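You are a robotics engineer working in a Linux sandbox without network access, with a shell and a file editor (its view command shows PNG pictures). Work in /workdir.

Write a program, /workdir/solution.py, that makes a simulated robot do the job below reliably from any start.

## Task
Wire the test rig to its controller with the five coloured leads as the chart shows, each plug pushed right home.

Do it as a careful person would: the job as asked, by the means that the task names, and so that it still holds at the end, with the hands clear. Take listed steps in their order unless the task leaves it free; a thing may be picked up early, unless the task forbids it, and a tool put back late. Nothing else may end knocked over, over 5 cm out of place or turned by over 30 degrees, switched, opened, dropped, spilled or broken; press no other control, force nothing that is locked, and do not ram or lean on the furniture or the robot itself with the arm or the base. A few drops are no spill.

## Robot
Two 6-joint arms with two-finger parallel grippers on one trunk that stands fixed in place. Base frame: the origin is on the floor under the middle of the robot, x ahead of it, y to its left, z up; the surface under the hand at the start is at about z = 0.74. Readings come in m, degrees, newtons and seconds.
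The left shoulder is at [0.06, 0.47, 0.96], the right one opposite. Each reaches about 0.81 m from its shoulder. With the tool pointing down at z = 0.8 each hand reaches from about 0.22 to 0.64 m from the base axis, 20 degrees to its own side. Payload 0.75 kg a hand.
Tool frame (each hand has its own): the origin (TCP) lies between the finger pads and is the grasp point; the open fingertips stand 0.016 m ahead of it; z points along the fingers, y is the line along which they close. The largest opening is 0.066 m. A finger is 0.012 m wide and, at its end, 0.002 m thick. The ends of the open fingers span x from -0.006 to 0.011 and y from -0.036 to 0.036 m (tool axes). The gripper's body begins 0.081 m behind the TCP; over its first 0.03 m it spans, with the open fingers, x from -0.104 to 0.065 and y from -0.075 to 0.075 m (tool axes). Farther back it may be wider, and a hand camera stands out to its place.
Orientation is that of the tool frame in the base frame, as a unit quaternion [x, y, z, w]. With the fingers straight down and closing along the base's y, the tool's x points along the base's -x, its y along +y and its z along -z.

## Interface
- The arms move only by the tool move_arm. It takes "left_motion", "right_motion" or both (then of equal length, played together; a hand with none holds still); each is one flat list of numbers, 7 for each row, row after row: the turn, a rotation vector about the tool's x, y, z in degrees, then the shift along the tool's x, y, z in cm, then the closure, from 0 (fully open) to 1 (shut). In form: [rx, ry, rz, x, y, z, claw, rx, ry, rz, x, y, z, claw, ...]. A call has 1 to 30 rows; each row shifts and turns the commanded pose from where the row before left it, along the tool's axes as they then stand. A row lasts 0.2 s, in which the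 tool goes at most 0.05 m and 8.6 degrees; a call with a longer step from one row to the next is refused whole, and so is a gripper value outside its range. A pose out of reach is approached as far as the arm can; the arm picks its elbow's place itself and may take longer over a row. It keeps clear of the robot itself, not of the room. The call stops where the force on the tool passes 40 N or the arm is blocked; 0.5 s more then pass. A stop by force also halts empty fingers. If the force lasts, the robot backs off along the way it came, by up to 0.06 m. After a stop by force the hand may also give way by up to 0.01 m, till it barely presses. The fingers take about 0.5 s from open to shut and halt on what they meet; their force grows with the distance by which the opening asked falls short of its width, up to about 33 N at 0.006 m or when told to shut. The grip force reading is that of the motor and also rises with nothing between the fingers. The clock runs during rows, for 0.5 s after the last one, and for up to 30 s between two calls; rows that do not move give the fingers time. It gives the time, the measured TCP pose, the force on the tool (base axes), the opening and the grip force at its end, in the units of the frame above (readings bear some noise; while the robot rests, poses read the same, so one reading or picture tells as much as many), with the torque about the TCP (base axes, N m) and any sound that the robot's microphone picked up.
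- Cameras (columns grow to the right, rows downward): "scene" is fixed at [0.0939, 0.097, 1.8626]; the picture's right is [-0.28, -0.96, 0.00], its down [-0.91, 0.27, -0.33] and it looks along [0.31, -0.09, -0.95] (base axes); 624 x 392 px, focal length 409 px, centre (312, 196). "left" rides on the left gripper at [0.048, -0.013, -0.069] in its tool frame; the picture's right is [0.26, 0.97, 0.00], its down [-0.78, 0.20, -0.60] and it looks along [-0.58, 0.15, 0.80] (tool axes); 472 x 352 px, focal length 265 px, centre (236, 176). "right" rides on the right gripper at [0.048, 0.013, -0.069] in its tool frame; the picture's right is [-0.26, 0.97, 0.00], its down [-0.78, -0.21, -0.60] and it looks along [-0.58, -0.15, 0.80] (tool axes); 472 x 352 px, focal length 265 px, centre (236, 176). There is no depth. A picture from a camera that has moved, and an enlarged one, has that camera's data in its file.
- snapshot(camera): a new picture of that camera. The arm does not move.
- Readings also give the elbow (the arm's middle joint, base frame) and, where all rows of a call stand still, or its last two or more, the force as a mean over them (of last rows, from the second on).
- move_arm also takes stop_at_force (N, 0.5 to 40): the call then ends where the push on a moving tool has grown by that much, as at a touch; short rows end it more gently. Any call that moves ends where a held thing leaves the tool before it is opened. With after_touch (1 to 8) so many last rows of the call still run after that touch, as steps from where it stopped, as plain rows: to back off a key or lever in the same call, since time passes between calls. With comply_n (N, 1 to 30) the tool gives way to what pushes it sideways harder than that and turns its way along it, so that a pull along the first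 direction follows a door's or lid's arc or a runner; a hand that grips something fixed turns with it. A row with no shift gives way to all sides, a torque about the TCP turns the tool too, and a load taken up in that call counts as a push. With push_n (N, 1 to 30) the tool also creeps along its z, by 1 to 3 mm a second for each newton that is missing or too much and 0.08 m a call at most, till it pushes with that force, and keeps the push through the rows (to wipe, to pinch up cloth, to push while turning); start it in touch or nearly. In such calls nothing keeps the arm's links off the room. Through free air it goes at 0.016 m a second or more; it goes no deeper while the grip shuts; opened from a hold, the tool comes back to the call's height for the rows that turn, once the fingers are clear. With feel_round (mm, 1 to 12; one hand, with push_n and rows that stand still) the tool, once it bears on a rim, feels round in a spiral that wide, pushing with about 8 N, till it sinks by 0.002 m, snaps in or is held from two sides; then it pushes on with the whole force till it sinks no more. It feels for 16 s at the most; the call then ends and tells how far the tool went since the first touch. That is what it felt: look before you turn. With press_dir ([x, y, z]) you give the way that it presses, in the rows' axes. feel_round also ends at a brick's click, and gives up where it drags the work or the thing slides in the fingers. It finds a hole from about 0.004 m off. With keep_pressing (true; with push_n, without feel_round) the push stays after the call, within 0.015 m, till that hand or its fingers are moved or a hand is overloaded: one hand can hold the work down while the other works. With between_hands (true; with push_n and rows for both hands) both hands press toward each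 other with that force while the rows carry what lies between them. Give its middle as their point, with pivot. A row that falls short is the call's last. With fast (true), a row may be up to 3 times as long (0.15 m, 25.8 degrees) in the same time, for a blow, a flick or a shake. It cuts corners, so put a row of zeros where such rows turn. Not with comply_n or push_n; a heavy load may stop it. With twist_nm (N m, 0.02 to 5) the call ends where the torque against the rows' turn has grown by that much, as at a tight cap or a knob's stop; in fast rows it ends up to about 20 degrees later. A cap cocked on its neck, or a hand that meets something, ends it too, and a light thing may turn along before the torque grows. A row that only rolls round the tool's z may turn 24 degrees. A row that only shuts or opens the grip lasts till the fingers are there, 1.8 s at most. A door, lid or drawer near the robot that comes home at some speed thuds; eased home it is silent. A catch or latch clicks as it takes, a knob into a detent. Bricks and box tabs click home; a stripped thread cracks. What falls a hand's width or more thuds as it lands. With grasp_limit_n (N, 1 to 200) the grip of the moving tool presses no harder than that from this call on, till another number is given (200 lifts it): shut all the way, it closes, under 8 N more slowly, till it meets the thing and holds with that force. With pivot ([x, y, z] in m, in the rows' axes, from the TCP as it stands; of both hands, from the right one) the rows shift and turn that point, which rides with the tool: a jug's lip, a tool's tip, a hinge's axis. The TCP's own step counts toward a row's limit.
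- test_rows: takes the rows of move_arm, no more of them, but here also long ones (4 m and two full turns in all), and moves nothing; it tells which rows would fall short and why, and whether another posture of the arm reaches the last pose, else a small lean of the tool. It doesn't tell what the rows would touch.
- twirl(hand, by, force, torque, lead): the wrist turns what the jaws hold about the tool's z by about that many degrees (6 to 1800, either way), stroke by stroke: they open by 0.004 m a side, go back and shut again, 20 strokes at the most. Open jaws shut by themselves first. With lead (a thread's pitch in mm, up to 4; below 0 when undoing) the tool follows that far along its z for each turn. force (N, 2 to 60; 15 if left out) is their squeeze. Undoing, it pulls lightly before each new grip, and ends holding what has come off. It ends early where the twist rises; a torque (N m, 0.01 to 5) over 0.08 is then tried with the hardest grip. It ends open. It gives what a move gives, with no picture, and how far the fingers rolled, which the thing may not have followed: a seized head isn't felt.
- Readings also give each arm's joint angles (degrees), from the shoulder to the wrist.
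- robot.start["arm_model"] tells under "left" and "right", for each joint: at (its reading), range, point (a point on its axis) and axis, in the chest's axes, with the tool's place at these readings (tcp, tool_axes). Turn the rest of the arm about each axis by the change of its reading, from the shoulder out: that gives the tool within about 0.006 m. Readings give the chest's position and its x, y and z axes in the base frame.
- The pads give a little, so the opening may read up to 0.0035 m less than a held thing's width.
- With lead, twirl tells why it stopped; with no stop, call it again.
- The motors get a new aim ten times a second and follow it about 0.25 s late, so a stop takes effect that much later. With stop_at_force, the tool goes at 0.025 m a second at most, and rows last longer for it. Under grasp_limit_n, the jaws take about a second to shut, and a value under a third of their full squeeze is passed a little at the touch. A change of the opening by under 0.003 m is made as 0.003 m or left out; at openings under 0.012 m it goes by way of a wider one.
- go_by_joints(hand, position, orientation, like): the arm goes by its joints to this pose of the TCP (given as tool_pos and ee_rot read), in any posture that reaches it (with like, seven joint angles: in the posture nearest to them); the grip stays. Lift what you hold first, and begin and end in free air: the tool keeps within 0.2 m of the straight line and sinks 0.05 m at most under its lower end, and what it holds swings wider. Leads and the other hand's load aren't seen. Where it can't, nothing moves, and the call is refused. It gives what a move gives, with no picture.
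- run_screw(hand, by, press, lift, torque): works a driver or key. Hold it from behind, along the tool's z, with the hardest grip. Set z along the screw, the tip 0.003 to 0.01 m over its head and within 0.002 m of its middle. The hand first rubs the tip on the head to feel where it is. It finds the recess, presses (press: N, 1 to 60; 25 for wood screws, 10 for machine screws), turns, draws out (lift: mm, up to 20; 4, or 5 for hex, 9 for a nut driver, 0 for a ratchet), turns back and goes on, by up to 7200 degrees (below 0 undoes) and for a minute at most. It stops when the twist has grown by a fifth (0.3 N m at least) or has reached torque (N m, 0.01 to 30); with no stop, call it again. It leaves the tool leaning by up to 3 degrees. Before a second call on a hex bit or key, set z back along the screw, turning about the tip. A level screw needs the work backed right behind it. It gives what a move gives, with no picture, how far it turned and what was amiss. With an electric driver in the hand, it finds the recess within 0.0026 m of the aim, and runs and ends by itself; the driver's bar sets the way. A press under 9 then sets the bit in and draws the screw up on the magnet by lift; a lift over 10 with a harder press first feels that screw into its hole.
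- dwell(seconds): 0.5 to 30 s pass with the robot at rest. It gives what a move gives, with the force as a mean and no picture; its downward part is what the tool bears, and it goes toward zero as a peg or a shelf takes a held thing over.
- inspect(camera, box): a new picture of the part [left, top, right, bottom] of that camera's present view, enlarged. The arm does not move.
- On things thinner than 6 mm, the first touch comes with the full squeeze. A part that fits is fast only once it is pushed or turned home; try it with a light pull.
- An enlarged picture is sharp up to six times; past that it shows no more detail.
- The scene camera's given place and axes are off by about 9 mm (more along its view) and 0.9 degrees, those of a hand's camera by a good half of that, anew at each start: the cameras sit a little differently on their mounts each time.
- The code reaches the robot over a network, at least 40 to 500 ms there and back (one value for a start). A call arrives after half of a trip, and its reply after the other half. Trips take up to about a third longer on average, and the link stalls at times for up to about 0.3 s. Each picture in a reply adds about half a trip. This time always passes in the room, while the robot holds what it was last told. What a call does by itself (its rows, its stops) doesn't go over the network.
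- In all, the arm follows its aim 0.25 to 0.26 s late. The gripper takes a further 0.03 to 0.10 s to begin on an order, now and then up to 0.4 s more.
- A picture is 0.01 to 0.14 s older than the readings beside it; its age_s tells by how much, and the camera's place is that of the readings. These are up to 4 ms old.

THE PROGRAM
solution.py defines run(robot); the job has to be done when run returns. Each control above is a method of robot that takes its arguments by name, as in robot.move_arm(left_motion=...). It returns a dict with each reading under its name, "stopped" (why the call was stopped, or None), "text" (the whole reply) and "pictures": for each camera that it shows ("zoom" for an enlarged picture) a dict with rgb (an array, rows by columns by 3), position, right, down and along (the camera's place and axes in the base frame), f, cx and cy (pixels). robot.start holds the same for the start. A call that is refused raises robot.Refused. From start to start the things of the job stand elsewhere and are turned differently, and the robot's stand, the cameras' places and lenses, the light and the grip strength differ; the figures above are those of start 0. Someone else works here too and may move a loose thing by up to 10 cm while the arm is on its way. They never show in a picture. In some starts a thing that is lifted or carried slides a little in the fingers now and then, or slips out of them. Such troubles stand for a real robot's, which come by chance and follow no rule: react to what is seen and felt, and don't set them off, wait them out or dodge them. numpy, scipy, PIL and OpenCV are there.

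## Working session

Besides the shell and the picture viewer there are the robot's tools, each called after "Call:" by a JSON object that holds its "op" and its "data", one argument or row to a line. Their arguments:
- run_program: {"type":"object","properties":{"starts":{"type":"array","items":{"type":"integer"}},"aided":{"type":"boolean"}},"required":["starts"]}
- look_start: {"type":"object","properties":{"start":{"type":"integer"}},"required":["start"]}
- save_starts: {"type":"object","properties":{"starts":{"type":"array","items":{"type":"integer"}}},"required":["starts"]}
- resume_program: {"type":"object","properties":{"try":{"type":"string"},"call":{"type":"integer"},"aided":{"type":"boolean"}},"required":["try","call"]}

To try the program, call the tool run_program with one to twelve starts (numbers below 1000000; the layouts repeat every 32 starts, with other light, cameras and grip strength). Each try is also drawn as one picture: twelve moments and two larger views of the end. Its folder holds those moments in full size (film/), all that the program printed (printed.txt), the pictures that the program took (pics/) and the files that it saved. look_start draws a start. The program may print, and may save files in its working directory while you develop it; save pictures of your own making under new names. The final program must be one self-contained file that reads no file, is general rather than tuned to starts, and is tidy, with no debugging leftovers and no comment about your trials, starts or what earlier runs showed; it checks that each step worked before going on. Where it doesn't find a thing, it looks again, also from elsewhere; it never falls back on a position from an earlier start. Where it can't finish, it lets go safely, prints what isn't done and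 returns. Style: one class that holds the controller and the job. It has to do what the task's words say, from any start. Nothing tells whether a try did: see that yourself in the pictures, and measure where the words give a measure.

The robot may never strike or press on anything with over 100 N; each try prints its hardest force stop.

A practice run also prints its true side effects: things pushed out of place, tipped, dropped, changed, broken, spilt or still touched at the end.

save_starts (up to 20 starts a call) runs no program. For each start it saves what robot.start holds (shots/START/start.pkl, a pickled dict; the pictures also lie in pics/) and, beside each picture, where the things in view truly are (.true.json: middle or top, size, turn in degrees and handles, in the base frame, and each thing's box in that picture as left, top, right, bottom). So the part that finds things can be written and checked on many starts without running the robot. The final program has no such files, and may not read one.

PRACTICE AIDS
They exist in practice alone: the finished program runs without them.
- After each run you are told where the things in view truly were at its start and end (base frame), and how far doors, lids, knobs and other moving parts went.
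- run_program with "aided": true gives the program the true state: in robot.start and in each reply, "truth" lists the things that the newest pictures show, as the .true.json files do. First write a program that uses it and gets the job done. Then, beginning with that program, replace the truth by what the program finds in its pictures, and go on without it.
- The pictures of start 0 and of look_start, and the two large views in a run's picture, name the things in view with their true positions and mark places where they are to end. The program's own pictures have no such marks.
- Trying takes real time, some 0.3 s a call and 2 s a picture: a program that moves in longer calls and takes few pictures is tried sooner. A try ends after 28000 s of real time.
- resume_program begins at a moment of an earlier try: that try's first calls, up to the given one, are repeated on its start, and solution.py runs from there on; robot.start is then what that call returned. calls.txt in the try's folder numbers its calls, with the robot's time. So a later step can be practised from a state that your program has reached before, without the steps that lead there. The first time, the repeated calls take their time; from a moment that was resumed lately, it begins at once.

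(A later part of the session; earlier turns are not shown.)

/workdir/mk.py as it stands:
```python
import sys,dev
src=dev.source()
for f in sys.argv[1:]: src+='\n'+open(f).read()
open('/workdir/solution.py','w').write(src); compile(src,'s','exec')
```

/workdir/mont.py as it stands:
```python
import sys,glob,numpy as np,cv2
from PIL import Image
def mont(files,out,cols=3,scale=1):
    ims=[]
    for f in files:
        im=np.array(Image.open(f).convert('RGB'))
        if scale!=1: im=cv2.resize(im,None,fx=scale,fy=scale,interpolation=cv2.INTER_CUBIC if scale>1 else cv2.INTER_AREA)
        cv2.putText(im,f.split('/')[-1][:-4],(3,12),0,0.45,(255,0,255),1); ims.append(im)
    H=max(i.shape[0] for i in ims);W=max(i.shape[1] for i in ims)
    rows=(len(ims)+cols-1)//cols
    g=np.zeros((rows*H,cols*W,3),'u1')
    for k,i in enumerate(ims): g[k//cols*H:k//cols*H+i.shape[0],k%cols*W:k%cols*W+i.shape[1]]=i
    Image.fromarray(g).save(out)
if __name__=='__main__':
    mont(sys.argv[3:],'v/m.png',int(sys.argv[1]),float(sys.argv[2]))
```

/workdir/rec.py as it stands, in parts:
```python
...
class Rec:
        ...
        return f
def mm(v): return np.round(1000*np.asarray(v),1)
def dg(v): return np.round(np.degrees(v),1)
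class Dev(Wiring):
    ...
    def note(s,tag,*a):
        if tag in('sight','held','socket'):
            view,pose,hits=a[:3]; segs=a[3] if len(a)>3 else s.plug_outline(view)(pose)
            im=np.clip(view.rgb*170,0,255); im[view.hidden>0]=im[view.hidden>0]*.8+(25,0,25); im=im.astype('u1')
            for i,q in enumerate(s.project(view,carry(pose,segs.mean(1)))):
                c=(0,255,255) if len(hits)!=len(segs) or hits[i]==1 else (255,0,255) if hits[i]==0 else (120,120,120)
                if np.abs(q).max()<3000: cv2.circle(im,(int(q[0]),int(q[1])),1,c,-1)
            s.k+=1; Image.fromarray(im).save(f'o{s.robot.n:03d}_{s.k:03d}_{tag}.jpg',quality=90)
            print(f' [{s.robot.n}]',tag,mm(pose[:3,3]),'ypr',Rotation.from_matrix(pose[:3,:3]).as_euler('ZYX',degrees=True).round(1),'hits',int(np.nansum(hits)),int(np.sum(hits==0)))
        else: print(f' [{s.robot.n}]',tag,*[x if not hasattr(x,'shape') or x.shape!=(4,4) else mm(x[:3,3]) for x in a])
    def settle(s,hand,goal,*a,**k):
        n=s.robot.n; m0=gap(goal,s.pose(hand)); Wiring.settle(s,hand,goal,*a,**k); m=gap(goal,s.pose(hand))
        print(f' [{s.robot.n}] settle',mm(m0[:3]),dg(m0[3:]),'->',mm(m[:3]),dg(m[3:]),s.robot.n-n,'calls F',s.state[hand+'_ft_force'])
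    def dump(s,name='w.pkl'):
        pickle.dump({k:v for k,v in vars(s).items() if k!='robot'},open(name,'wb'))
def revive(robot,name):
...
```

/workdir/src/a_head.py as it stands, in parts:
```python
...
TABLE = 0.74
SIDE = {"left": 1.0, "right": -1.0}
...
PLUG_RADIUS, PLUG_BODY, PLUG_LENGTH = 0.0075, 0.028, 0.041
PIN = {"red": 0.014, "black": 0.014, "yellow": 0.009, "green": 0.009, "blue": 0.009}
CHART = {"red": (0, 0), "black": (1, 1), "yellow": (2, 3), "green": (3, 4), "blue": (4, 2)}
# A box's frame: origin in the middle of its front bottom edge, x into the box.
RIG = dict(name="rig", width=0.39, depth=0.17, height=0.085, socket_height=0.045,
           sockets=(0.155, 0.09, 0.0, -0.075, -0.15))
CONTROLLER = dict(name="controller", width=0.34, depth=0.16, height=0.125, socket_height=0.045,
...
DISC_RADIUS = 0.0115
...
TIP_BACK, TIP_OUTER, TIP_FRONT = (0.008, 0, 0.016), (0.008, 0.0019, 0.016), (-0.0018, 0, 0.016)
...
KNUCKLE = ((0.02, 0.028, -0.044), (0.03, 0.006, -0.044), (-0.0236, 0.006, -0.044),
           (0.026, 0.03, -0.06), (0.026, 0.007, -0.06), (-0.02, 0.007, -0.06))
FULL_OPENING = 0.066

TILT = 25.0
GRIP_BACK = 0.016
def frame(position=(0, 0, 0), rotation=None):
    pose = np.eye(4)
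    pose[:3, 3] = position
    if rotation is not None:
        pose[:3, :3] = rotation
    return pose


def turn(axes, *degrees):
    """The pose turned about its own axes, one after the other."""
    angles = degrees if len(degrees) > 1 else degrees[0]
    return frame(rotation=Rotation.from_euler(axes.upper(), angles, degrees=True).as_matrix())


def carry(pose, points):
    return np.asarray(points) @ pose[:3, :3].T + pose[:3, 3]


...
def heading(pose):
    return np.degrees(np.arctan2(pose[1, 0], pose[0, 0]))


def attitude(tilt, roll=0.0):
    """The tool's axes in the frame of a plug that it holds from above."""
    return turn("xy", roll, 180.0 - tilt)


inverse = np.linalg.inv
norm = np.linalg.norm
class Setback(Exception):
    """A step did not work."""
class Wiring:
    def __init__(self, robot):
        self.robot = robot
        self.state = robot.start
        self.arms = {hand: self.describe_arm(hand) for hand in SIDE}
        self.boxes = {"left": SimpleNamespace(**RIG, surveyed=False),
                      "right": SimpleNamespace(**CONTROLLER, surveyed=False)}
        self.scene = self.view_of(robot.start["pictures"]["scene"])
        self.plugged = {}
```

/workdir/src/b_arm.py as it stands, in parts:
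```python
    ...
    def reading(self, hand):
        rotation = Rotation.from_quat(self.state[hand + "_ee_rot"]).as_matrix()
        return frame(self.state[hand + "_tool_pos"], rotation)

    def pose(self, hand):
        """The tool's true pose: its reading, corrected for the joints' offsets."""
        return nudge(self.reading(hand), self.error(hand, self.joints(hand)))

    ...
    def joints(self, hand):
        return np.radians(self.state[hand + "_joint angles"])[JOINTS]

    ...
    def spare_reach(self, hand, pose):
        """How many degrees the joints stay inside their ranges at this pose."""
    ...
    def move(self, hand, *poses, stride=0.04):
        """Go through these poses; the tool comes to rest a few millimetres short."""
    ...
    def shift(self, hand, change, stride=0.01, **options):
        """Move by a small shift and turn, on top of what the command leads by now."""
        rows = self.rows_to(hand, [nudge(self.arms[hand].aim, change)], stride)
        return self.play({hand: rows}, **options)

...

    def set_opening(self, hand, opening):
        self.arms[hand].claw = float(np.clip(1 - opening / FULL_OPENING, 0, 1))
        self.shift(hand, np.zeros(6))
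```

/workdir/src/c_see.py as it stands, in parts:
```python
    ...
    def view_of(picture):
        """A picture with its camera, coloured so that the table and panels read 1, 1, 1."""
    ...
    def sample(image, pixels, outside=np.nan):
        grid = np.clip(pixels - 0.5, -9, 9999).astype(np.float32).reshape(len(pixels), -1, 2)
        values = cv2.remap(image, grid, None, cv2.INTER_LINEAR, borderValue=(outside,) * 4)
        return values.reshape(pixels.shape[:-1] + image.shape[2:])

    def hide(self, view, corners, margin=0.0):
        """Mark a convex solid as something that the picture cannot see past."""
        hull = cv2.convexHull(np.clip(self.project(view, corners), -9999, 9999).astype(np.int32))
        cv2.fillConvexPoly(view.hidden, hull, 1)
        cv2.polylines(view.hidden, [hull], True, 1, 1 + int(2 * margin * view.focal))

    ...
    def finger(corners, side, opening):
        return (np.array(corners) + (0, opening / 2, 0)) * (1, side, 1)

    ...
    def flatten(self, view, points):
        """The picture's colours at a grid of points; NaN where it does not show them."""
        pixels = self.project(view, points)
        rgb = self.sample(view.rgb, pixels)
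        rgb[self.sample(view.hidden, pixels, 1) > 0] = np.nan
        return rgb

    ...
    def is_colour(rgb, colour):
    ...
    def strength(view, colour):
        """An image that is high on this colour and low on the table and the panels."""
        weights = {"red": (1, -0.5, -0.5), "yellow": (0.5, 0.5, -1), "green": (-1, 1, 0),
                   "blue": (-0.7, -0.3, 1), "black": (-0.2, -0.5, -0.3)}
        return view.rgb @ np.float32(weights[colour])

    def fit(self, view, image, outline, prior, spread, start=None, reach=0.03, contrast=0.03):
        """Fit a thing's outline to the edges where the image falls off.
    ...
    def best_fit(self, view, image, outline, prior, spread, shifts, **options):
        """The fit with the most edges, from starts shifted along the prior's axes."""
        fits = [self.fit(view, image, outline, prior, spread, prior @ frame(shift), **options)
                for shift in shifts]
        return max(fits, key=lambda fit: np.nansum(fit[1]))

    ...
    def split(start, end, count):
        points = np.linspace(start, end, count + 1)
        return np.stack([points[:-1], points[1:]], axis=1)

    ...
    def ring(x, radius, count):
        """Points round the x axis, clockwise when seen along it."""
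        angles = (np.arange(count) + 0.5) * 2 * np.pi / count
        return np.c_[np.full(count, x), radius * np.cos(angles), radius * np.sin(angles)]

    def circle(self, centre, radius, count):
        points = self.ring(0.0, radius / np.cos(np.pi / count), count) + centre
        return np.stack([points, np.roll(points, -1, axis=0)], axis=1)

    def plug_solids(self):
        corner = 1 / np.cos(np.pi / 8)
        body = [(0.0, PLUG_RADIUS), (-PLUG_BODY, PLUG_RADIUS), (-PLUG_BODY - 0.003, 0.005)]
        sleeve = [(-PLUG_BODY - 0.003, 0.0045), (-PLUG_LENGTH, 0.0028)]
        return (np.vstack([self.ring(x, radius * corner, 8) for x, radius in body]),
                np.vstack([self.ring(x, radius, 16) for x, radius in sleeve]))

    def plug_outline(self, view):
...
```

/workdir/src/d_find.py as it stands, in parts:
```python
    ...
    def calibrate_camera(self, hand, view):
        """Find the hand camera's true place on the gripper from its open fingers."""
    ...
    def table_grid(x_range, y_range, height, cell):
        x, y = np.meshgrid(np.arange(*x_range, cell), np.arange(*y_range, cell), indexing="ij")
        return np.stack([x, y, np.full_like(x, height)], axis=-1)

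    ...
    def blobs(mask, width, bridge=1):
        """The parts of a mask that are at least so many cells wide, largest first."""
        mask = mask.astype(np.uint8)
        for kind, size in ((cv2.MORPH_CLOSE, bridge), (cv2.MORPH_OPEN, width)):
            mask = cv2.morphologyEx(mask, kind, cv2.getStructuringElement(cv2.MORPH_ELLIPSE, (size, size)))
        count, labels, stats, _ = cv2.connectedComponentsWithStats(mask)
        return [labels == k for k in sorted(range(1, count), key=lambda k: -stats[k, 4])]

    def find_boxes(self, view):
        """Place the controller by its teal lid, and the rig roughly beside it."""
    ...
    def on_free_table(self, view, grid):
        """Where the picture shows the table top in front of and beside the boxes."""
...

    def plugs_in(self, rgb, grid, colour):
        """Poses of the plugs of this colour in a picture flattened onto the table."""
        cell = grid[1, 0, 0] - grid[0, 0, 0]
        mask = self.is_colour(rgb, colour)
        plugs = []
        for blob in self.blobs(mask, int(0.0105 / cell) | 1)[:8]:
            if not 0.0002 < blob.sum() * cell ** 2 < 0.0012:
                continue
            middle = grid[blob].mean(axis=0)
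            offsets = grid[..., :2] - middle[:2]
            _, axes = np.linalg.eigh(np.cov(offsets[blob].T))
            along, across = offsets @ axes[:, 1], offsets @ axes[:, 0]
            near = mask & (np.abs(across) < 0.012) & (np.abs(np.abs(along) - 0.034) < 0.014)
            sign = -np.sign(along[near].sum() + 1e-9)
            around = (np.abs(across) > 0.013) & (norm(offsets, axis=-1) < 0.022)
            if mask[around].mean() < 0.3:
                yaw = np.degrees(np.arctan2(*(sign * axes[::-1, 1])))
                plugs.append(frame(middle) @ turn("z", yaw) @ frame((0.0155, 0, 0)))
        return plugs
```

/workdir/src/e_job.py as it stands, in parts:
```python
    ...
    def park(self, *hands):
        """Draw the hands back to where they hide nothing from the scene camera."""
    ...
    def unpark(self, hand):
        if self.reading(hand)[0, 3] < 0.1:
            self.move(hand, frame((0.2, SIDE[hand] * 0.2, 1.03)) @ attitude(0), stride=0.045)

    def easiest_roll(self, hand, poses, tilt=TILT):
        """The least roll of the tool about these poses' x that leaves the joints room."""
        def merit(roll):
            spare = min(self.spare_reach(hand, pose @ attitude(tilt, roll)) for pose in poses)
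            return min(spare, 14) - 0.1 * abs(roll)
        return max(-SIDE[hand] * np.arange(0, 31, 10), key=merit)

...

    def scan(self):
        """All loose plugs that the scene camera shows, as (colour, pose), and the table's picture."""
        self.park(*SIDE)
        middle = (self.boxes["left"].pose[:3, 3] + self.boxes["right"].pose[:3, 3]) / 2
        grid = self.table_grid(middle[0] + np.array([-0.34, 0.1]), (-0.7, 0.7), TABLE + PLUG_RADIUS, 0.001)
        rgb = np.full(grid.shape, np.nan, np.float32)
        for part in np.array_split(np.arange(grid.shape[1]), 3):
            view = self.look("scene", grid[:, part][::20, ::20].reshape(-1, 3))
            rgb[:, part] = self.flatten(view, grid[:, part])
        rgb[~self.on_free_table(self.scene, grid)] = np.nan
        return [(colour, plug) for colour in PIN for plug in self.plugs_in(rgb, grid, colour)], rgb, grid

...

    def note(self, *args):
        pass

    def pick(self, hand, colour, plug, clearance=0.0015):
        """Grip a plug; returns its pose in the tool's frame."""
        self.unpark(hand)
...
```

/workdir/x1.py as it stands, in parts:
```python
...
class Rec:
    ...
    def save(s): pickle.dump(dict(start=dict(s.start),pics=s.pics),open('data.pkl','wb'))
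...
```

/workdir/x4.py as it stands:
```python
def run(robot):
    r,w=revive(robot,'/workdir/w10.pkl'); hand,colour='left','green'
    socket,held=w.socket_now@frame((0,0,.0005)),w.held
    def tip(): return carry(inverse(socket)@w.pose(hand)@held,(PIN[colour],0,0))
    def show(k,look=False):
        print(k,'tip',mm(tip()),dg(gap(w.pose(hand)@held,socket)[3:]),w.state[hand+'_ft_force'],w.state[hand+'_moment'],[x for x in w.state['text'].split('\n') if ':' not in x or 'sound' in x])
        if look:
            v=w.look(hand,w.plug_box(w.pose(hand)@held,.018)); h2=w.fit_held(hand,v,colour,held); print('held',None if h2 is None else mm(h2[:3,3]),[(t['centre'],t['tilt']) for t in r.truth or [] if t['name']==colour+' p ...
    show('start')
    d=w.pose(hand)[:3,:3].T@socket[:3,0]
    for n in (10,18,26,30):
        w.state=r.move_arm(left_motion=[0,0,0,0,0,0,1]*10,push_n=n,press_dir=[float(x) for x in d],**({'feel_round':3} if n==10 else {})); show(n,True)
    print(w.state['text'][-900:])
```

```bash
cd /workdir; python3 - <<'E'
s=open('src/a_head.py').read()
s=s.replace("height=0.085, socket_height=0.045,\n           sockets=(0.155, 0.09, 0.0, -0.075, -0.15))","height=0.085, socket_height=0.05,\n           sockets=(0.155, 0.09, 0.0, -0.075, -0.15), machinery=(0.04, 0.21))")
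s=s.replace("socket_height=0.045,\n                  sockets=(0.13, 0.07, -0.01, -0.07, -0.13))","socket_height=0.05,\n                  sockets=(0.13, 0.07, -0.01, -0.07, -0.13), machinery=(0.14, 0.3))")
s=s.replace("FULL_OPENING = 0.066\n","""HEEL = (0.011, 0.0019, 0.016)
FULL_OPENING = 0.066
# Edges of the gripper's rail, housing and camera, as x, half width and z.
BODY = ((-0.025, 0.076, -0.078), (0.025, 0.076, -0.078), (-0.025, 0.076, -0.1), (0.025, 0.076, -0.1),
        (-0.104, 0.04, -0.1), (-0.113, 0.04, -0.123), (-0.06, 0.04, -0.09), (0.066, 0.035, -0.06))
""")
s=s.replace("self.plugged = {}","self.plugged = set()\n        self.table = None\n        self.troubles = []")
open('src/a_head.py','w').write(s)
s=open('src/d_find.py').read()
a=s.index("    def plugs_in")
s=s[:a]+'''    def plugs_in(self, rgb, grid, colour):
        """Poses of the plugs of this colour in a picture flattened onto the table, best first."""
        mask = self.is_colour(rgb, colour)
        unlike = np.where(np.isnan(rgb[..., 0]), 0.5, mask).astype(np.float32)
        body = [(x, y, 0) for x in np.arange(-0.026, 0, 0.004) for y in (-0.004, 0, 0.004)]
        tail = [(x, 0, 0) for x in np.arange(-0.05, -0.031, 0.001)]
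        beside = [(x, y, 0) for x in np.arange(-0.042, 0.01, 0.004) for y in (-0.0125, 0.0125)]
        ahead = [(x, y, 0) for x in (0.008, 0.012, 0.016, 0.02) for y in (-0.004, 0, 0.004)]

        def likeness(plug):
            shares = [self.at(unlike, grid, carry(plug, part), 0.5).mean() for part in (body, tail, beside, ahead)]
            return np.dot(shares, (1.0, 0.3, -1.2, -0.3))

        plugs = []
        for blob in self.blobs(mask, 9)[:12]:
            if 200 < blob.sum() < 1300:
                axis = np.linalg.eigh(np.cov(grid[blob][:, :2].T))[1][:, 1]
                middle = frame(grid[blob].mean(axis=0)) @ turn("z", np.degrees(np.arctan2(axis[1], axis[0])))
                plugs.append(max((middle @ turn("z", yaw) @ frame((0.016, 0, 0)) for yaw in (0, 180)), key=likeness))
        return sorted((plug for plug in plugs if likeness(plug) > 0.55), key=likeness, reverse=True)

    def at(self, image, grid, points, outside):
        """Values of an image of the table at these points."""
        return self.sample(image, (points - grid[0, 0])[..., 1::-1] / 0.001 + 0.5, outside)

'''
open('src/d_find.py','w').write(s)
s=open('src/e_job.py').read()
a=s.index("    def scan(self)")
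open('src/e_job.py','w').write(s[:a])
E
cat > src/f_job.py <<'E'
    def scan(self):
        """Picture the table from above; returns the poses of its loose plugs by colour."""
        self.park(*SIDE)
        front = min(box.pose[0, 3] for box in self.boxes.values())
        grid = self.table_grid((front - 0.33, front + 0.1), (-0.68, 0.68), TABLE + PLUG_RADIUS, 0.001)
        rgb = np.full(grid.shape, np.nan, np.float32)
        for part in np.array_split(np.arange(grid.shape[1]), 3):
            view = self.look("scene", grid[:, part].reshape(-1, 3)[::23])
            rgb[:, part] = self.level(self.flatten(view, grid[:, part]))
        rgb[~self.on_free_table(self.scene, grid)] = np.nan
        self.table = SimpleNamespace(rgb=rgb, grid=grid)
        self.note("scan", rgb)
        loose = {}
        for colour in PIN:
            sockets = [self.target(hand, colour) for hand in SIDE if (hand, colour) in self.plugged]
            loose[colour] = [plug for plug in self.plugs_in(rgb, grid, colour)
                             if not any(self.seems_in(plug, socket) for socket in sockets)]
        return loose

    @staticmethod
    def level(rgb):
        """Even out the light over a picture of the table."""
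        small = np.clip(np.nan_to_num(rgb[::4, ::4], nan=1.0), 0.6, 1.6)
        light = cv2.medianBlur((small * 150).astype(np.uint8), 15) / np.float32(150)
        return rgb / cv2.resize(light, rgb.shape[1::-1])

    def seems_in(self, plug, socket):
        """Whether what looks like a lying plug is the one in this socket."""
        eye = self.scene.pose[:3, 3]
        raised = eye + (plug[:3, 3] - eye) * (socket[2, 3] - eye[2]) / (plug[2, 3] - eye[2])
        return norm(raised - socket[:3, 3]) < 0.03 and abs(plug[:3, 0] @ socket[:3, 0]) > 0.8

    def target(self, hand, colour):
        return self.socket(hand, CHART[colour][hand == "right"])

    # -------------------------------------------------------------- planning

    def room(self, tool, opening):
        """How far the gripper at this pose stays from the boxes and the plugs in them."""
        lines = [self.split((x, -half, z), (x, half, z), 12)[:, 0] for x, half, z in BODY]
        lines += [[(x, half, z) for x, half, z in BODY]]
        for side in (-1, 1):
            front, heel, *knuckle = self.finger((TIP_FRONT, HEEL, *KNUCKLE), side, opening)
            lines += [np.linspace(tip, corner, 6) for tip, corner in
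                      ((front, knuckle[2]), (heel, knuckle[0]), (heel, knuckle[3]), (front, knuckle[3]))]
        points, least = carry(tool, np.vstack(lines)), np.inf
        for hand, box in self.boxes.items():
            half, (setback, top) = box.width / 2, box.machinery
            blocks = [((0, -half, -1), (box.depth, half, box.height)), ((setback, -half, -1), (box.depth, half, top))]
            for colour in PIN:
                if (hand, colour) in self.plugged:
                    y = box.sockets[CHART[colour][hand == "right"]]
                    blocks.append(((-0.05, y - 0.008, box.socket_height - 0.008), (0, y + 0.008, box.socket_height + 0.008)))
            local = carry(inverse(box.pose), points)
            for low, high in blocks:
                outside = np.maximum(low - local, local - high)
                least = min(least, (norm(np.maximum(outside, 0), axis=1) + np.minimum(outside.max(axis=1), 0)).min())
        return least

    def hold(self, tilt, roll, opening, clearance):
        """The tool's pose in the frame of a lying plug, its fingertips so far above the table."""
        tool = frame((-GRIP_BACK, 0, 0)) @ attitude(tilt, roll) @ frame((-0.003, 0, -0.016))
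        tips = [self.finger((HEEL, TIP_FRONT), side, opening) for side in (-1, 1)]
        lowest = carry(tool, np.vstack(tips))[:, 2].min()
        return tool @ frame((0, 0, (lowest + PLUG_RADIUS - clearance) / -tool[2, 2]))

    def plan_grip(self, hand, plug, clearance):
        """The most upright grip on a lying plug that the boxes and the arm's reach allow."""
        grips = []
        for yaw in (0, 180):
            for tilt in (TILT, 10):
                for roll in (0, 8, -8, 16, -16, 24, -24, 32, -32, 40, -40):
                    firm = yaw == 0 and tilt == TILT and abs(roll) <= 16
                    opening = 0.024 if abs(roll) <= 8 else 0.021
                    tool = self.hold(tilt, roll, opening, clearance if abs(roll) < 16 else 0.0)
                    if yaw:
                        tool = frame((-PLUG_BODY, 0, 0)) @ turn("z", yaw) @ tool
                    cost = abs(roll) + 0.3 * yaw + (0 if firm else 20 + 0.3 * tilt)
                    grips.append(SimpleNamespace(tool=tool, opening=opening, firm=firm, cost=cost, roll=roll))
        best = None
        for grip in sorted(grips, key=lambda grip: grip.cost):
            if best is None or grip.cost < best.cost:
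                tool = plug @ grip.tool
                spare = min(self.spare_reach(hand, tool @ frame((0, 0, -back))) for back in (0, 0.04))
                grip.cost += 15000 * max(0.005 - self.room(tool, grip.opening), 0) + 10 * max(4 - spare, 0)
                best = grip if best is None or grip.cost < best.cost else best
        return best

    def elbow_room(self, colour, plugs):
        """How far the other leads lie from where the fingers go beside each of these plugs."""
        others = np.any([self.is_colour(self.table.rgb, other) for other in PIN if other != colour], axis=0)
        others = cv2.morphologyEx(others.astype(np.uint8), cv2.MORPH_OPEN, np.ones((2, 2), np.uint8))
        distance = cv2.distanceTransform(1 - others, cv2.DIST_L2, 3) * np.float32(0.001)
        axis = [(x, 0, 0) for x in np.arange(-0.024, -0.005, 0.003)]
        return [self.at(distance, self.table.grid, carry(plug, axis), 0).min() for plug in plugs]

    def choose(self, loose):
        """The next plug to put in: those near the boxes and clear of other leads come first."""
        options = []
        for colour, plugs in loose.items():
            hands = [hand for hand in SIDE if (hand, colour) not in self.plugged]
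            plugs = sorted(plugs[:len(hands)], key=lambda plug: -plug[1, 3])
            if len(plugs) < len(hands):
                hands = ["left" if plug[1, 3] > 0 else "right" for plug in plugs]
            for hand, plug, space in zip(hands, plugs, self.elbow_room(colour, plugs)):
                cost = (self.boxes[hand].pose[0, 3] - plug[0, 3] + 6 * max(0.016 - space, 0)
                        + 0.15 * self.troubles.count((hand, colour)))
                options.append((cost, hand, colour, plug))
        return min(options, key=lambda option: option[0])[1:] if options else None

    def free_spot(self, hand, colour, plug):
        """A place near a plug where it could be gripped firmly."""
        outward = SIDE[hand] * np.clip(SIDE[hand] * heading(plug), 50, 100)
        spots = [frame(plug[:3, 3] + (x, -SIDE[hand] * y, 0)) @ turn("z", outward)
                 for x in np.arange(-0.16, 0.1, 0.008) for y in np.arange(-0.01, 0.1, 0.015)]
        front = self.boxes[hand].pose[0, 3]
        costs = [norm(spot[:2, 3] - plug[:2, 3]) + 10 * max(0.026 - space, 0)
                 + 10 * max(abs(front - spot[0, 3] - 0.18) - 0.085, 0)
                 for spot, space in zip(spots, self.elbow_room(colour, spots))]
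        ranked = [spots[k] for k in np.argsort(costs)[:40]]
        return next((spot for spot in ranked if self.plan_grip(hand, spot, 0.0).cost < 10), ranked[0])

    # ------------------------------------------------------------- measuring

    def plug_box(self, plug, margin):
        return carry(plug, [(x, y, 0) for x in (-PLUG_LENGTH - margin, margin) for y in (-margin, margin)])

    def sight(self, hand, colour, guess, within):
        """A lying plug's pose as the hand camera shows it near the guess."""
        view = self.look(hand, self.plug_box(guess, within + 0.01))
        x, y = guess[:2, 3]
        grid = self.table_grid((x - 0.1, x + 0.1), (y - 0.1, y + 0.1), guess[2, 3], 0.001)
        starts = [guess]
        for plug in self.plugs_in(self.flatten(view, grid), grid, colour):
            starts += [plug, plug @ frame((-0.032, 0, 0)) @ turn("z", 180)]
        fits = [self.fit(view, self.strength(view, colour), self.plug_outline(view), start,
                         [0.01, 0.01, 0.004, 20, 3, 15], reach=0.04) for start in starts]
        plug, hits = max(fits, key=lambda fit: np.nansum(2 * fit[1] - 1) + 4 * fit[0][:3, 0] @ guess[:3, 0])
        self.note("sight", view, plug, hits)
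        if np.nansum(hits) < 18 or np.nanmean(hits) < 0.6 or norm(plug[:3, 3] - guess[:3, 3]) > 0.06:
            raise Setback(f"the {colour} plug is not where it lay")
        return frame(plug[:3, 3]) @ turn("z", heading(plug))

    def fit_held(self, hand, view, colour, held):
        """The held plug's pose in the tool's frame."""
        tool = self.pose(hand)
        axis = held[:3, 0] * (1, 0, 1) / norm(held[:3:2, 0])
        prior = frame(held[:3, 3] * (1, 0, 1), np.column_stack([axis, (0, 1, 0), np.cross(axis, (0, 1, 0))]))
        shifts = [(x, 0, z) for x in (-0.005, 0, 0.005) for z in (-0.003, 0, 0.003)]
        plug, hits = self.best_fit(view, self.strength(view, colour), self.plug_outline(view), tool @ prior,
                                   [0.005, 0.0007, 0.003, 2, 5, 1.5], shifts, reach=0.025)
        self.note("held", view, plug, hits)
        if np.nansum(hits) < 15 or np.nanmean(hits) < 0.55:
            raise Setback(f"the {colour} plug does not sit right in the fingers")
        return inverse(tool) @ plug

    def fit_socket(self, view, socket, plug, colour):
        """A socket's pose, bettered by what the picture shows of its disc past the plug."""
        pin = np.vstack([self.ring(x, 0.003, 8) for x in (0, PIN[colour])])
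        for solid in (*self.plug_solids(), pin):
            self.hide(view, carry(plug, solid), 0.003)
        segments = self.circle((0, 0, 0), DISC_RADIUS, 64)
        shifts = [(0, y, z) for y in (-0.002, 0, 0.002) for z in (-0.002, 0, 0.002)]
        seen, hits = self.best_fit(view, self.strength(view, "black"), lambda pose: segments, socket,
                                   [0.0003, 0.002, 0.002, 0.01, 0.01, 0.01], shifts, reach=0.015)
        self.note("socket", view, seen, hits, segments)
        return seen if np.nansum(hits) > 10 and np.nanmean(hits) > 0.6 else socket

    def stands_out(self, hand, colour):
        """Look down on a socket; returns its plug's pose in its frame, or None if it is empty."""
        socket = self.target(hand, colour)
        stand = socket @ frame((-0.035, 0, 0.095))
        roll = self.easiest_roll(hand, [stand], 8)
        self.move(hand, stand @ frame((0, 0.095 * np.tan(np.radians(-roll)), 0)) @ attitude(8, roll))
        view = self.look(hand, self.plug_box(socket, 0.02))
        plug, hits = self.best_fit(view, self.strength(view, colour), self.plug_outline(view), socket,
                                   [0.005, 0.0015, 0.0007, 20, 3, 3], [(x, 0, 0) for x in (0, -0.004, -0.008, -0.012)],
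                                   reach=0.02)
        self.note("sight", view, plug, hits)
        top = self.flatten(view, carry(plug, self.split((-PLUG_BODY, 0, 0), (0, 0, 0), 12)[:, 0]))
        if np.nansum(hits) < 12 or np.mean(self.is_colour(top, colour)) < 0.4:
            return None
        return inverse(self.fit_socket(view, socket, plug, colour)) @ plug

    # -------------------------------------------------------------- handling

    def grip(self, hand, colour, plug, clearance):
        """Close the fingers on a lying plug; returns its pose and the grip."""
        grip = self.plan_grip(hand, plug, clearance)
        over = frame((0, 0, 0.06)) @ plug @ grip.tool @ frame((0, 0, -0.02)) @ frame((-0.02, 0, 0))
        self.set_claw(hand, 0.05)
        if self.pose(hand)[2, 3] > TABLE + 0.15:
            self.move(hand, frame((0, 0, 0.09)) @ over, over)
        else:
            self.move(hand, over)
        for back, within in ((0.035, 0.04), (0.014, 0.008)):
            plug = self.sight(hand, colour, plug, within)
            grip = self.plan_grip(hand, plug, clearance)
            self.set_claw(hand, grip.opening + back / 3)
            goal = plug @ grip.tool @ frame((0, 0, -back))
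            self.move(hand, goal, stride=0.02)
            self.settle(hand, goal, 0.0012, 2)
        self.note("plan", grip.roll, grip.firm, round(grip.cost, 1), self.room(plug @ grip.tool, grip.opening))
        self.set_opening(hand, grip.opening)
        self.settle(hand, plug @ grip.tool, 0.0008, 3)
        self.set_opening(hand, 0.0)
        self.note("gripped", hand, self.opening(hand))
        if not 0.0135 < self.opening(hand) < 0.0165:
            raise Setback(f"the fingers did not close cleanly on the {colour} plug")
        return plug, grip

    def pick(self, hand, colour, plug):
        """Take up a plug; returns its pose in the tool's frame.

        A plug that a box or another lead keeps the fingers from gripping firmly is
        first laid in a better place.
        """
        self.unpark(hand)
        crowded = self.elbow_room(colour, [plug])[0] < 0.0125
        spot = self.free_spot(hand, colour, plug)
        plug, grip = self.grip(hand, colour, plug, 0.004 if crowded else 0.0005)
        if crowded or not grip.firm:
            self.lay(hand, inverse(self.pose(hand)) @ plug, spot)
            plug, grip = self.grip(hand, colour, spot, 0.0005)
        return inverse(self.pose(hand)) @ plug

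    def lay(self, hand, held, spot):
        """Put the held plug down at this spot and let go."""
        here = self.pose(hand)
        goal = spot @ inverse(held)
        self.move(hand, here @ frame((0, 0, -0.025)), frame((0, 0, 0.025)) @ goal, frame((0, 0, 0.002)) @ goal, stride=0.015)
        self.settle(hand, goal, 0.002, 2)
        self.let_go(hand)

    def let_go(self, hand):
        self.arms[hand].aim = self.reading(hand)
        self.set_opening(hand, 0.026)
        self.move(hand, self.pose(hand) @ frame((0, 0, -0.05)), stride=0.02)

    def insert(self, hand, colour, held):
        """Carry the held plug to its socket and push it home."""
        socket = self.target(hand, colour)
        roll = self.easiest_roll(hand, [socket @ frame((-back, 0, 0.008)) for back in (0.005, 0.06)])

        def before(back, up=0.0):
            return socket @ frame((-back, 0, up)) @ turn("x", roll) @ inverse(held)

        def look():
            if not 0.0135 < self.opening(hand) < 0.0175:
                raise Setback(f"the {colour} plug slipped from the fingers")
            return self.look(hand, np.vstack([self.plug_box(self.pose(hand) @ held, 0.012),
                                              carry(socket, self.ring(0, 0.016, 8))]))

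        lifted = self.pose(hand) @ frame((0, 0, -0.03))
        clear = frame((min(socket[0, 3] - 0.11 - lifted[0, 3], 0), -0.02 * SIDE[hand], 0.045)) @ lifted
        self.move(hand, lifted, clear, before(0.1, 0.04), before(0.05), stride=0.025)
        for _ in range(3):
            self.settle(hand, before(0.04), 0.002, 2)
            view = look()
            held = self.fit_held(hand, view, colour, held)
            socket = self.fit_socket(view, socket, self.pose(hand) @ held, colour)
            if self.room(before(0.0), 0.015) < 0.001:
                raise Setback(f"the {colour} plug has slid too far in the fingers")
            self.settle(hand, before(PIN[colour] + 0.009), 0.0015, 2)
            self.settle(hand, before(PIN[colour] + 0.003), 0.0006, 5)
            for force in (12, 18, 24):
                self.note("tip", carry(inverse(socket) @ self.pose(hand) @ held, (PIN[colour], 0, 0)))
                self.press(hand, socket[:3, 0], force)
                self.note("tip", carry(inverse(socket) @ self.pose(hand) @ held, (PIN[colour], 0, 0)))
                held = self.fit_held(hand, look(), colour, held)
                short = -(inverse(socket) @ self.pose(hand) @ held)[0, 3]
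                self.note("short", round(1000 * short, 1))
                if short < 0.0007:
                    return
                if short > PIN[colour] - 0.002:
                    break
            self.shift(hand, np.r_[-0.03 * socket[:3, 0], 0, 0, 0])
        raise Setback(f"the {colour} plug does not go into its socket")

    def press(self, hand, direction, force):
        """Press along a direction, feeling round for the hole, till the plug sinks no more."""
        way = [float(value) for value in self.pose(hand)[:3, :3].T @ direction]
        self.play({hand: [[0.0] * 6 + [self.arms[hand].claw]] * 15}, push_n=force, press_dir=way, feel_round=3)
        self.arms[hand].aim = self.reading(hand)

    def recover(self, hand):
        """Put down whatever the hand holds and lift it clear."""
        here = self.pose(hand)
        front = self.boxes[hand].pose[0, 3]
        if self.arms[hand].claw > 0.9 and self.opening(hand) > 0.003 and here[2, 3] > TABLE + 0.03:
            back = frame((min(front - 0.14 - here[0, 3], 0), 0, 0)) @ here
            low = frame((*back[:2, 3], TABLE + 0.022)) @ turn("z", 50 * SIDE[hand]) @ attitude(TILT)
            self.move(hand, back, low, stride=0.02)
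        self.let_go(hand)

    def rise(self, hand):
        here = self.pose(hand)
        if here[2, 3] < TABLE + 0.2:
            back = min(self.boxes[hand].pose[0, 3] - 0.12 - here[0, 3], 0)
            self.move(hand, frame((back, 0, TABLE + 0.2 - here[2, 3])) @ here)

    # --------------------------------------------------------------- the job

    def prepare(self):
        for hand in SIDE:
            self.calibrate_camera(hand, self.view_of(self.robot.start["pictures"][hand]))
        self.park(*SIDE)
        self.find_boxes(self.look("scene"))
        seen = self.boxes["right"].pose
        for hand in ("right", "left"):
            self.survey(hand)
            self.park(hand)
        self.scene.pose = self.boxes["right"].pose @ inverse(seen) @ self.scene.pose

    def plug_in(self, hand, colour, plug):
        try:
            self.insert(hand, colour, self.pick(hand, colour, plug))
            self.let_go(hand)
            seat = self.stands_out(hand, colour)
            self.note("seat", seat)
            if seat is not None:
                self.plugged.add((hand, colour))
        except Setback as why:
            print(f"{hand} hand: {why}")
            self.troubles.append((hand, colour))
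            self.recover(hand)
        self.rise(hand)

    def wire(self):
        self.prepare()
        for _ in range(16):
            task = self.choose(self.scan())
            if task is None:
                break
            self.plug_in(*task)
        for hand in SIDE:
            self.unpark(hand)
            for colour in PIN:
                self.note("final", hand, colour, self.stands_out(hand, colour))
            self.rise(hand)
            self.park(hand)


def run(robot):
    Wiring(robot).wire()
E
python3 - <<'E'
s=open('/workdir/src/b_arm.py').read()
s=s.replace('''    def set_opening(self, hand, opening):
        self.arms[hand].claw = float(np.clip(1 - opening / FULL_OPENING, 0, 1))
''','''    def set_claw(self, hand, opening):
        """Set the opening that the fingers take during the next move."""
        self.arms[hand].claw = float(np.clip(1 - opening / FULL_OPENING, 0, 1))

    def set_opening(self, hand, opening):
        self.set_claw(hand, opening)
''')
s+='''
    def note(self, *args):
        pass

'''
open('/workdir/src/b_arm.py','w').write(s)
s=open('/workdir/rec.py').read()
s=s.replace("        else: print(f' [{s.robot.n}]',tag,*[x if not hasattr(x,'shape') or x.shape!=(4,4) else mm(x[:3,3]) for x in a])","""        elif tag=='scan': Image.fromarray(np.clip(np.nan_to_num(a[0][::-1,::-1])*170,0,255).astype('u1')).save(f'scan{s.robot.n:03d}.jpg',quality=92)
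        else: print(f' [{s.robot.n}]',tag,*[x if not isinstance(x,np.ndarray) else mm(x[:3,3]) if x.shape==(4,4) else mm(x) for x in a])
    def plug_in(s,hand,colour,plug):
        print(f'== [{s.robot.n}] t={s.state["time_s"]}',hand,colour,mm(plug[:2,3]),round(heading(plug)),'space',mm(s.elbow_room(colour,[plug]))); s.dump(f'w{s.robot.n:03d}.pkl'); Wiring.plug_in(s,hand,colour,plug)
        if s.robot.truth: print('   truth',[(t['centre'],t['tilt']) for t in s.robot.truth if t['name']==colour+' plug'])
    def survey(s,h):
        Wiring.survey(s,h); print('survey',h,s.robot.n,dg(s.arms[h].offsets),mm(s.boxes[h].pose[:3,3]),round(heading(s.boxes[h].pose),2))
    def play(s,rows,**o):
        r=Wiring.play(s,rows,**o)
        for h in rows: LOG.append((h,s.robot.n,s.arms[h].aim,s.reading(h),s.joints(h),s.state[h+'_ft_force'],s.state[h+'_moment'],bool(r),bool(o)))
        return r""")
s=s.replace("if k!='robot'}","if k not in('robot','table','state')}")
s=s.replace("def mm(v)","LOG=[]\ndef mm(v)")
s+='''
def run(robot):
    import sys,io
    w=Dev(Rec(robot)); out=sys.stdout; sys.stdout=open('log.txt','w')
    try: w.wire()
    except Exception: traceback.print_exc(file=sys.stdout); traceback.print_exc(file=out)
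    finally:
        sys.stdout.close(); sys.stdout=out; pickle.dump(LOG,open('moves.pkl','wb'))
        L=open('log.txt').read().split('\\n'); print('\\n'.join(l for l in L if ' hand: ' in l)); print('final',[l.split('final')[1] for l in L if '] final' in l])
'''
open('/workdir/rec.py','w').write(s)
E
python3 mk.py rec.py
```

```text
(no output)
```

Call:
{"op": "run_program", "data": {
  "starts": [3],
  "aided": true
}}

```text
start 3: the program ran to its end; ended at 557 s after 324 calls; force stops 1, the hardest at 40 N; side effects: none; picture: runs/013_start3/film.png
truly, at the start (base frame, m): red lead middle [0.394, -0.045, 0.743]; red plug middle [0.387, 0.305, 0.748], turned 2.0 degrees; red plug middle [0.399, -0.396, 0.748], turned 2.0 degrees; black lead middle [0.283, 0.025, 0.743]; black plug middle [0.265, 0.351, 0.748], turned 4.0 degrees; black plug middle [0.301, -0.301, 0.748], turned 4.0 degrees; yellow lead middle [0.477, 0.039, 0.744]; yellow plug middle [0.514, 0.354, 0.748], turned -3.0 degrees; yellow plug middle [0.442, -0.27, 0.748], turned 13.0 degrees; green lead middle [0.338, 0.061, 0.743]; green plug middle [0.331, 0.421, 0.748], turned 2.0 degrees; green plug middle [0.346, -0.3, 0.748], turned 2.0 degrees; blue lead middle [0.452, -0.018, 0.743]; blue plug middle [0.439, 0.318, 0.748], turned 5.0 degrees; blue plug middle [0.481, -0.352, 0.748], turned 5.0 degrees
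truly, at the end (base frame, m): red lead middle [0.392, 0.137, 0.751]; red plug middle [0.531, 0.41, 0.79], turned -77.0 degrees; red plug middle [0.381, -0.207, 0.748], turned -174.0 degrees; black lead middle [0.343, 0.123, 0.751]; black plug middle [0.531, 0.345, 0.789], turned -67.0 degrees; black plug middle [0.291, -0.187, 0.748], turned -175.0 degrees; yellow lead middle [0.429, 0.011, 0.751]; yellow plug middle [0.529, 0.255, 0.79], turned 90.0 degrees; yellow plug middle [0.445, -0.308, 0.748], turned -179.0 degrees; green lead middle [0.347, -0.005, 0.749]; green plug middle [0.529, 0.18, 0.79], turned -76.0 degrees; green plug middle [0.347, -0.341, 0.748], turned -179.0 degrees; blue lead middle [0.441, -0.083, 0.751]; blue plug middle [0.529, 0.105, 0.79], turned -102.0 degrees; blue plug middle [0.483, -0.392, 0.748], turned -177.0 degrees
right hand: the blue plug is not where it lay
right hand: the yellow plug is not where it lay
right hand: the red plug is not where it lay
right hand: the green plug is not where it lay
right hand: the blue plug is not where it lay
right hand: the black plug is not where it lay
right hand: the yellow plug is not where it lay
right hand: the black plug is not where it lay
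right hand: the black plug is not where it lay
right hand: the red plug is not where it lay
right hand: the green plug is not where it lay
final [' left red [-2.5 -0.6  2.9]', ' left black [ 0.6 -0.1 -0.9]', ' left yellow [-0.2  0.1 -0.9]', ' left green [-0.6 -0.2 -0.3]', ' left blue [-1.5 -0.1  1.7]', ' right red None', ' right black None', ' right yellow None', ' right green None', ' right blue None']
```

```bash
cd /workdir; head -75 runs/013_start3/log.txt | cut -c1-150; python3 mont.py 4 0.8 $(ls runs/013_start3/o*sight.jpg | head -12)
```

```text
survey right 11 [ 0.4 -0.1  0.1 -2.   0.7  0.7] [ 542.9 -168.2  740.4] -0.31
survey left 25 [-0.2 -0.2  0.1  1.1 -0.3  2.5] [545.1 256.  739.9] 0.29
== [29] t=45.9 left yellow [514.3 364.1] 86 space [69.9]
 [32] sight [514.3 371.2 747.4] ypr [86.5  1.5 -2.5] hits 42 0
 [34] settle [ 2.9 -0.3 -2.3] [ 0.5 -0.7 -0.4] -> [-0.2  0.6  0.1] [ 0.1  0.5 -0.1] 1 calls F [-6.7, 5.3, 4.1]
 [35] sight [514.9 371.9 747.5] ypr [86.4  0.7 -1.7] hits 68 0
 [37] settle [ 2.8  3.2 -2. ] [ 0.4 -0.2 -0.2] -> [0.1 0.1 0.1] [ 0.4 -0.2 -0.3] 1 calls F [-10.8, 3.6, 5.3]
 [37] plan -16 True 16.0 0.00928770279941471
 [39] settle [  2.7   5.9 -12.4] [ 0.3  0.  -0.1] -> [-0.  -0.5 -0.6] [-0.1  0.2  0.2] 1 calls F [-5.0, 2.8, 4.0]
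 [40] gripped left 0.0145
 [42] settle [15.1  1.6 -2.5] [ 0.3 -0.6 -0. ] -> [-1.1  0.8  0.8] [0.3 0.3 0.1] 1 calls F [-9.8, 3.4, 2.4]
 [43] held [506.5 254.7 789.2] ypr [  0.4  -0.8 -14.3] hits 45 9
 [43] socket [545.  256.4 790.6] ypr [ 0.3  0.  -0. ] hits 42 0
 [45] settle [20.8 -2.1  2.2] [14.3  0.8  0. ] -> [-0.8 -0.  -0.8] [ 0.  -0.2  0. ] 2 calls F [-5.3, 4.9, 3.0]
 [50] settle [ 5.2  0.  -0.8] [ 0.  -0.2  0. ] -> [-1.2 -1.3  0.9] [-0.1  0.   0. ] 5 calls F [-3.1, 2.9, -0.5]
 [50] tip [-1.8  1.3 -0.9]
  STOP 51 stopped in row 15 (left hand): it sank and bears again, or is held from two sides; the commanded pose is now the measured one
 [51] tip [11.  -0.5 -2.6]
 [52] held [546.5 255.7 788.7] ypr [-0.   0.2  1.1] hits 42 15
 [52] short -1.4
 [56] sight [544.2 255.7 789.3] ypr [ 0.5 -0.4 10.2] hits 52 4
 [56] socket [545.  255.7 789. ] ypr [ 0.3  0.  -0. ] hits 38 0
 [56] seat [-0.8  0.   0.2]
   truth [([0.529, 0.255, 0.79], 90), ([0.44, -0.277, 0.748], 90)]
== [61] t=100.7 right blue [ 478.9 -376.8] -86 space [64.2]
 [64] sight [ 479.3 -370.9  746.3] ypr [-85.4   1.2  -0.3] hits 15 0
right hand: the blue plug is not where it lay
   truth [([0.44, 0.317, 0.748], 90), ([0.481, -0.353, 0.748], 90)]
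== [71] t=118.8 right yellow [ 437.9 -300. ] -86 space [35.8]
 [74] sight [ 439.  -296.7  747.2] ypr [-84.4   0.4  13.6] hits 10 1
right hand: the yellow plug is not where it lay
   truth [([0.529, 0.255, 0.79], 90), ([0.44, -0.277, 0.748], 90)]
== [81] t=136.8 left blue [438.2 328.5] 93 space [42.9]
 [84] sight [438.  335.1 746.3] ypr [93.7  1.1 -0.5] hits 24 0
 [87] settle [-0.3 -3.3 -4.9] [0.1 0.3 0.3] -> [-1.7  2.5  1.4] [ 0.3  0.3 -0.2] 2 calls F [-4.7, 4.5, 1.6]
 [88] sight [438.5 335.3 747.1] ypr [93.5  0.6 -0.1] hits 67 1
 [91] settle [-3.5  4.8 -6.3] [0.3 0.8 0.4] -> [ 0.  -2.   0.7] [ 0.1  0.  -0.2] 2 calls F [3.4, -1.7, 2.6]
 [91] plan 0 True 0.0 0.013486922038281024
 [95] settle [ -0.    3.7 -11.7] [ 0.   0.  -0.2] -> [0.4 0.7 0.1] [ 0.2 -0.   0.1] 3 calls F [6.8, -10.3, 7.9]
 [96] gripped left 0.0147
 [98] settle [11.5 -1.2 -3.4] [-0.5  0.6  0.1] -> [-0.8  0.4 -1.7] [ 0.4 -0.1  0.4] 1 calls F [-11.1, 11.3, 2.9]
 [99] held [507.4 106.3 791.7] ypr [-0.2  0.2 -0.5] hits 48 1
 [99] socket [545.8 107.1 789.5] ypr [ 0.3  0.  -0. ] hits 36 0
 [101] settle [20.4  0.5 -2.3] [ 0.5 -0.2  0.5] -> [-1.6  0.8  0.1] [ 0.1  0.  -0.1] 2 calls F [-12.7, 12.3, 2.0]
 [103] settle [4.4 0.8 0.1] [ 0.1  0.  -0.1] -> [ 0.2 -0.1 -0.4] [-0.  -0.2 -0.3] 2 calls F [-12.4, 12.3, 2.4]
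 [103] tip [-3.3  0.3  0.3]
  STOP 104 stopped in row 15 (left hand): the force on the tool passed its limit at 40 N (the readings are from after the stop); the commanded pose is
 [104] tip [10.5 -1.3 -2.2]
 [105] held [547.1 106.1 788.1] ypr [1.6 1.2 0.3] hits 43 6
 [105] short -1.3
 [109] sight [546.3 106.  789. ] ypr [ 1.2 -1.9 -4. ] hits 47 4
 [109] socket [545.9 106.4 790.2] ypr [ 0.3 -0.  -0. ] hits 21 0
 [109] seat [ 0.4 -0.5 -1.2]
   truth [([0.529, 0.105, 0.79], 89), ([0.483, -0.392, 0.748], 90)]
== [114] t=191.5 right red [ 395.7 -418. ] -89 space [75.2]
 [117] sight [ 396.4 -412.3  746.8] ypr [-89.4   1.    1.4] hits 13 0
right hand: the red plug is not where it lay
   truth [([0.388, 0.301, 0.748], 90), ([0.399, -0.396, 0.748], 90)]
== [124] t=209.8 left red [389.3 310.1] 82 space [79.6]
 [127] sight [389.  316.9 746.6] ypr [83.3  1.   2.4] hits 28 0
 [130] settle [-1.1 -0.8 -5.9] [ 0.5  0.5 -0. ] -> [-0.8  0.9  0.3] [-0.   0.2 -0. ] 2 calls F [-8.0, 8.5, 2.8]
 [131] sight [389.8 318.1 747. ] ypr [83.2 -0.5  1.7] hits 68 1
 [133] settle [-4.8  4.9 -7.5] [ 1.   1.  -0.1] -> [ 0.   0.3 -0. ] [0.2 0.2 0. ] 1 calls F [1.8, -2.7, 3.7]
 [133] plan 0 True 0.0 0.04570983492693841
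 [137] settle [  1.5   5.2 -11.3] [-0.  -0.   0.1] -> [-0.6  0.5 -0.1] [-0.   0.2  0. ] 3 calls F [4.2, -6.7, 7.1]
 [138] gripped left 0.0147
 [141] settle [14.   3.  -4.6] [ 0.7  0.3 -0.1] -> [-3.1 -1.5 -0.5] [-0.1  0.3 -0.1] 2 calls F [-3.9, 2.3, 2.2]
 [142] held [506.9 414.2 791.1] ypr [ 1.8  0.4 -0.5] hits 49 0
 [142] socket [544.4 410.4 791.4] ypr [ 0.3 -0.  -0. ] hits 29 0
 [144] settle [14.4 -3.5  0.1] [ 0.5 -0.4 -1.5] -> [-0.5  0.2 -0.4] [-0.  -0.2  0. ] 2 calls F [-10.9, 2.6, 1.8]
 [145] settle [ 5.5  0.2 -0.4] [-0.  -0.2  0. ] -> [0.2 0.4 0.3] [-0.1 -0.2 -0.1] 1 calls F [-10.1, 2.8, 2.2]
 [145] tip [-3.2 -0.3 -0.3]
  STOP 146 stopped in row 15 (left hand): it sank and bears again, or is held from two sides; the commanded pose is now the measured one
 [146] tip [16.1  0.  -2.6]
 [147] held [546.2 410.2 789.6] ypr [0.7 0.7 0.2] hits 49 1
```

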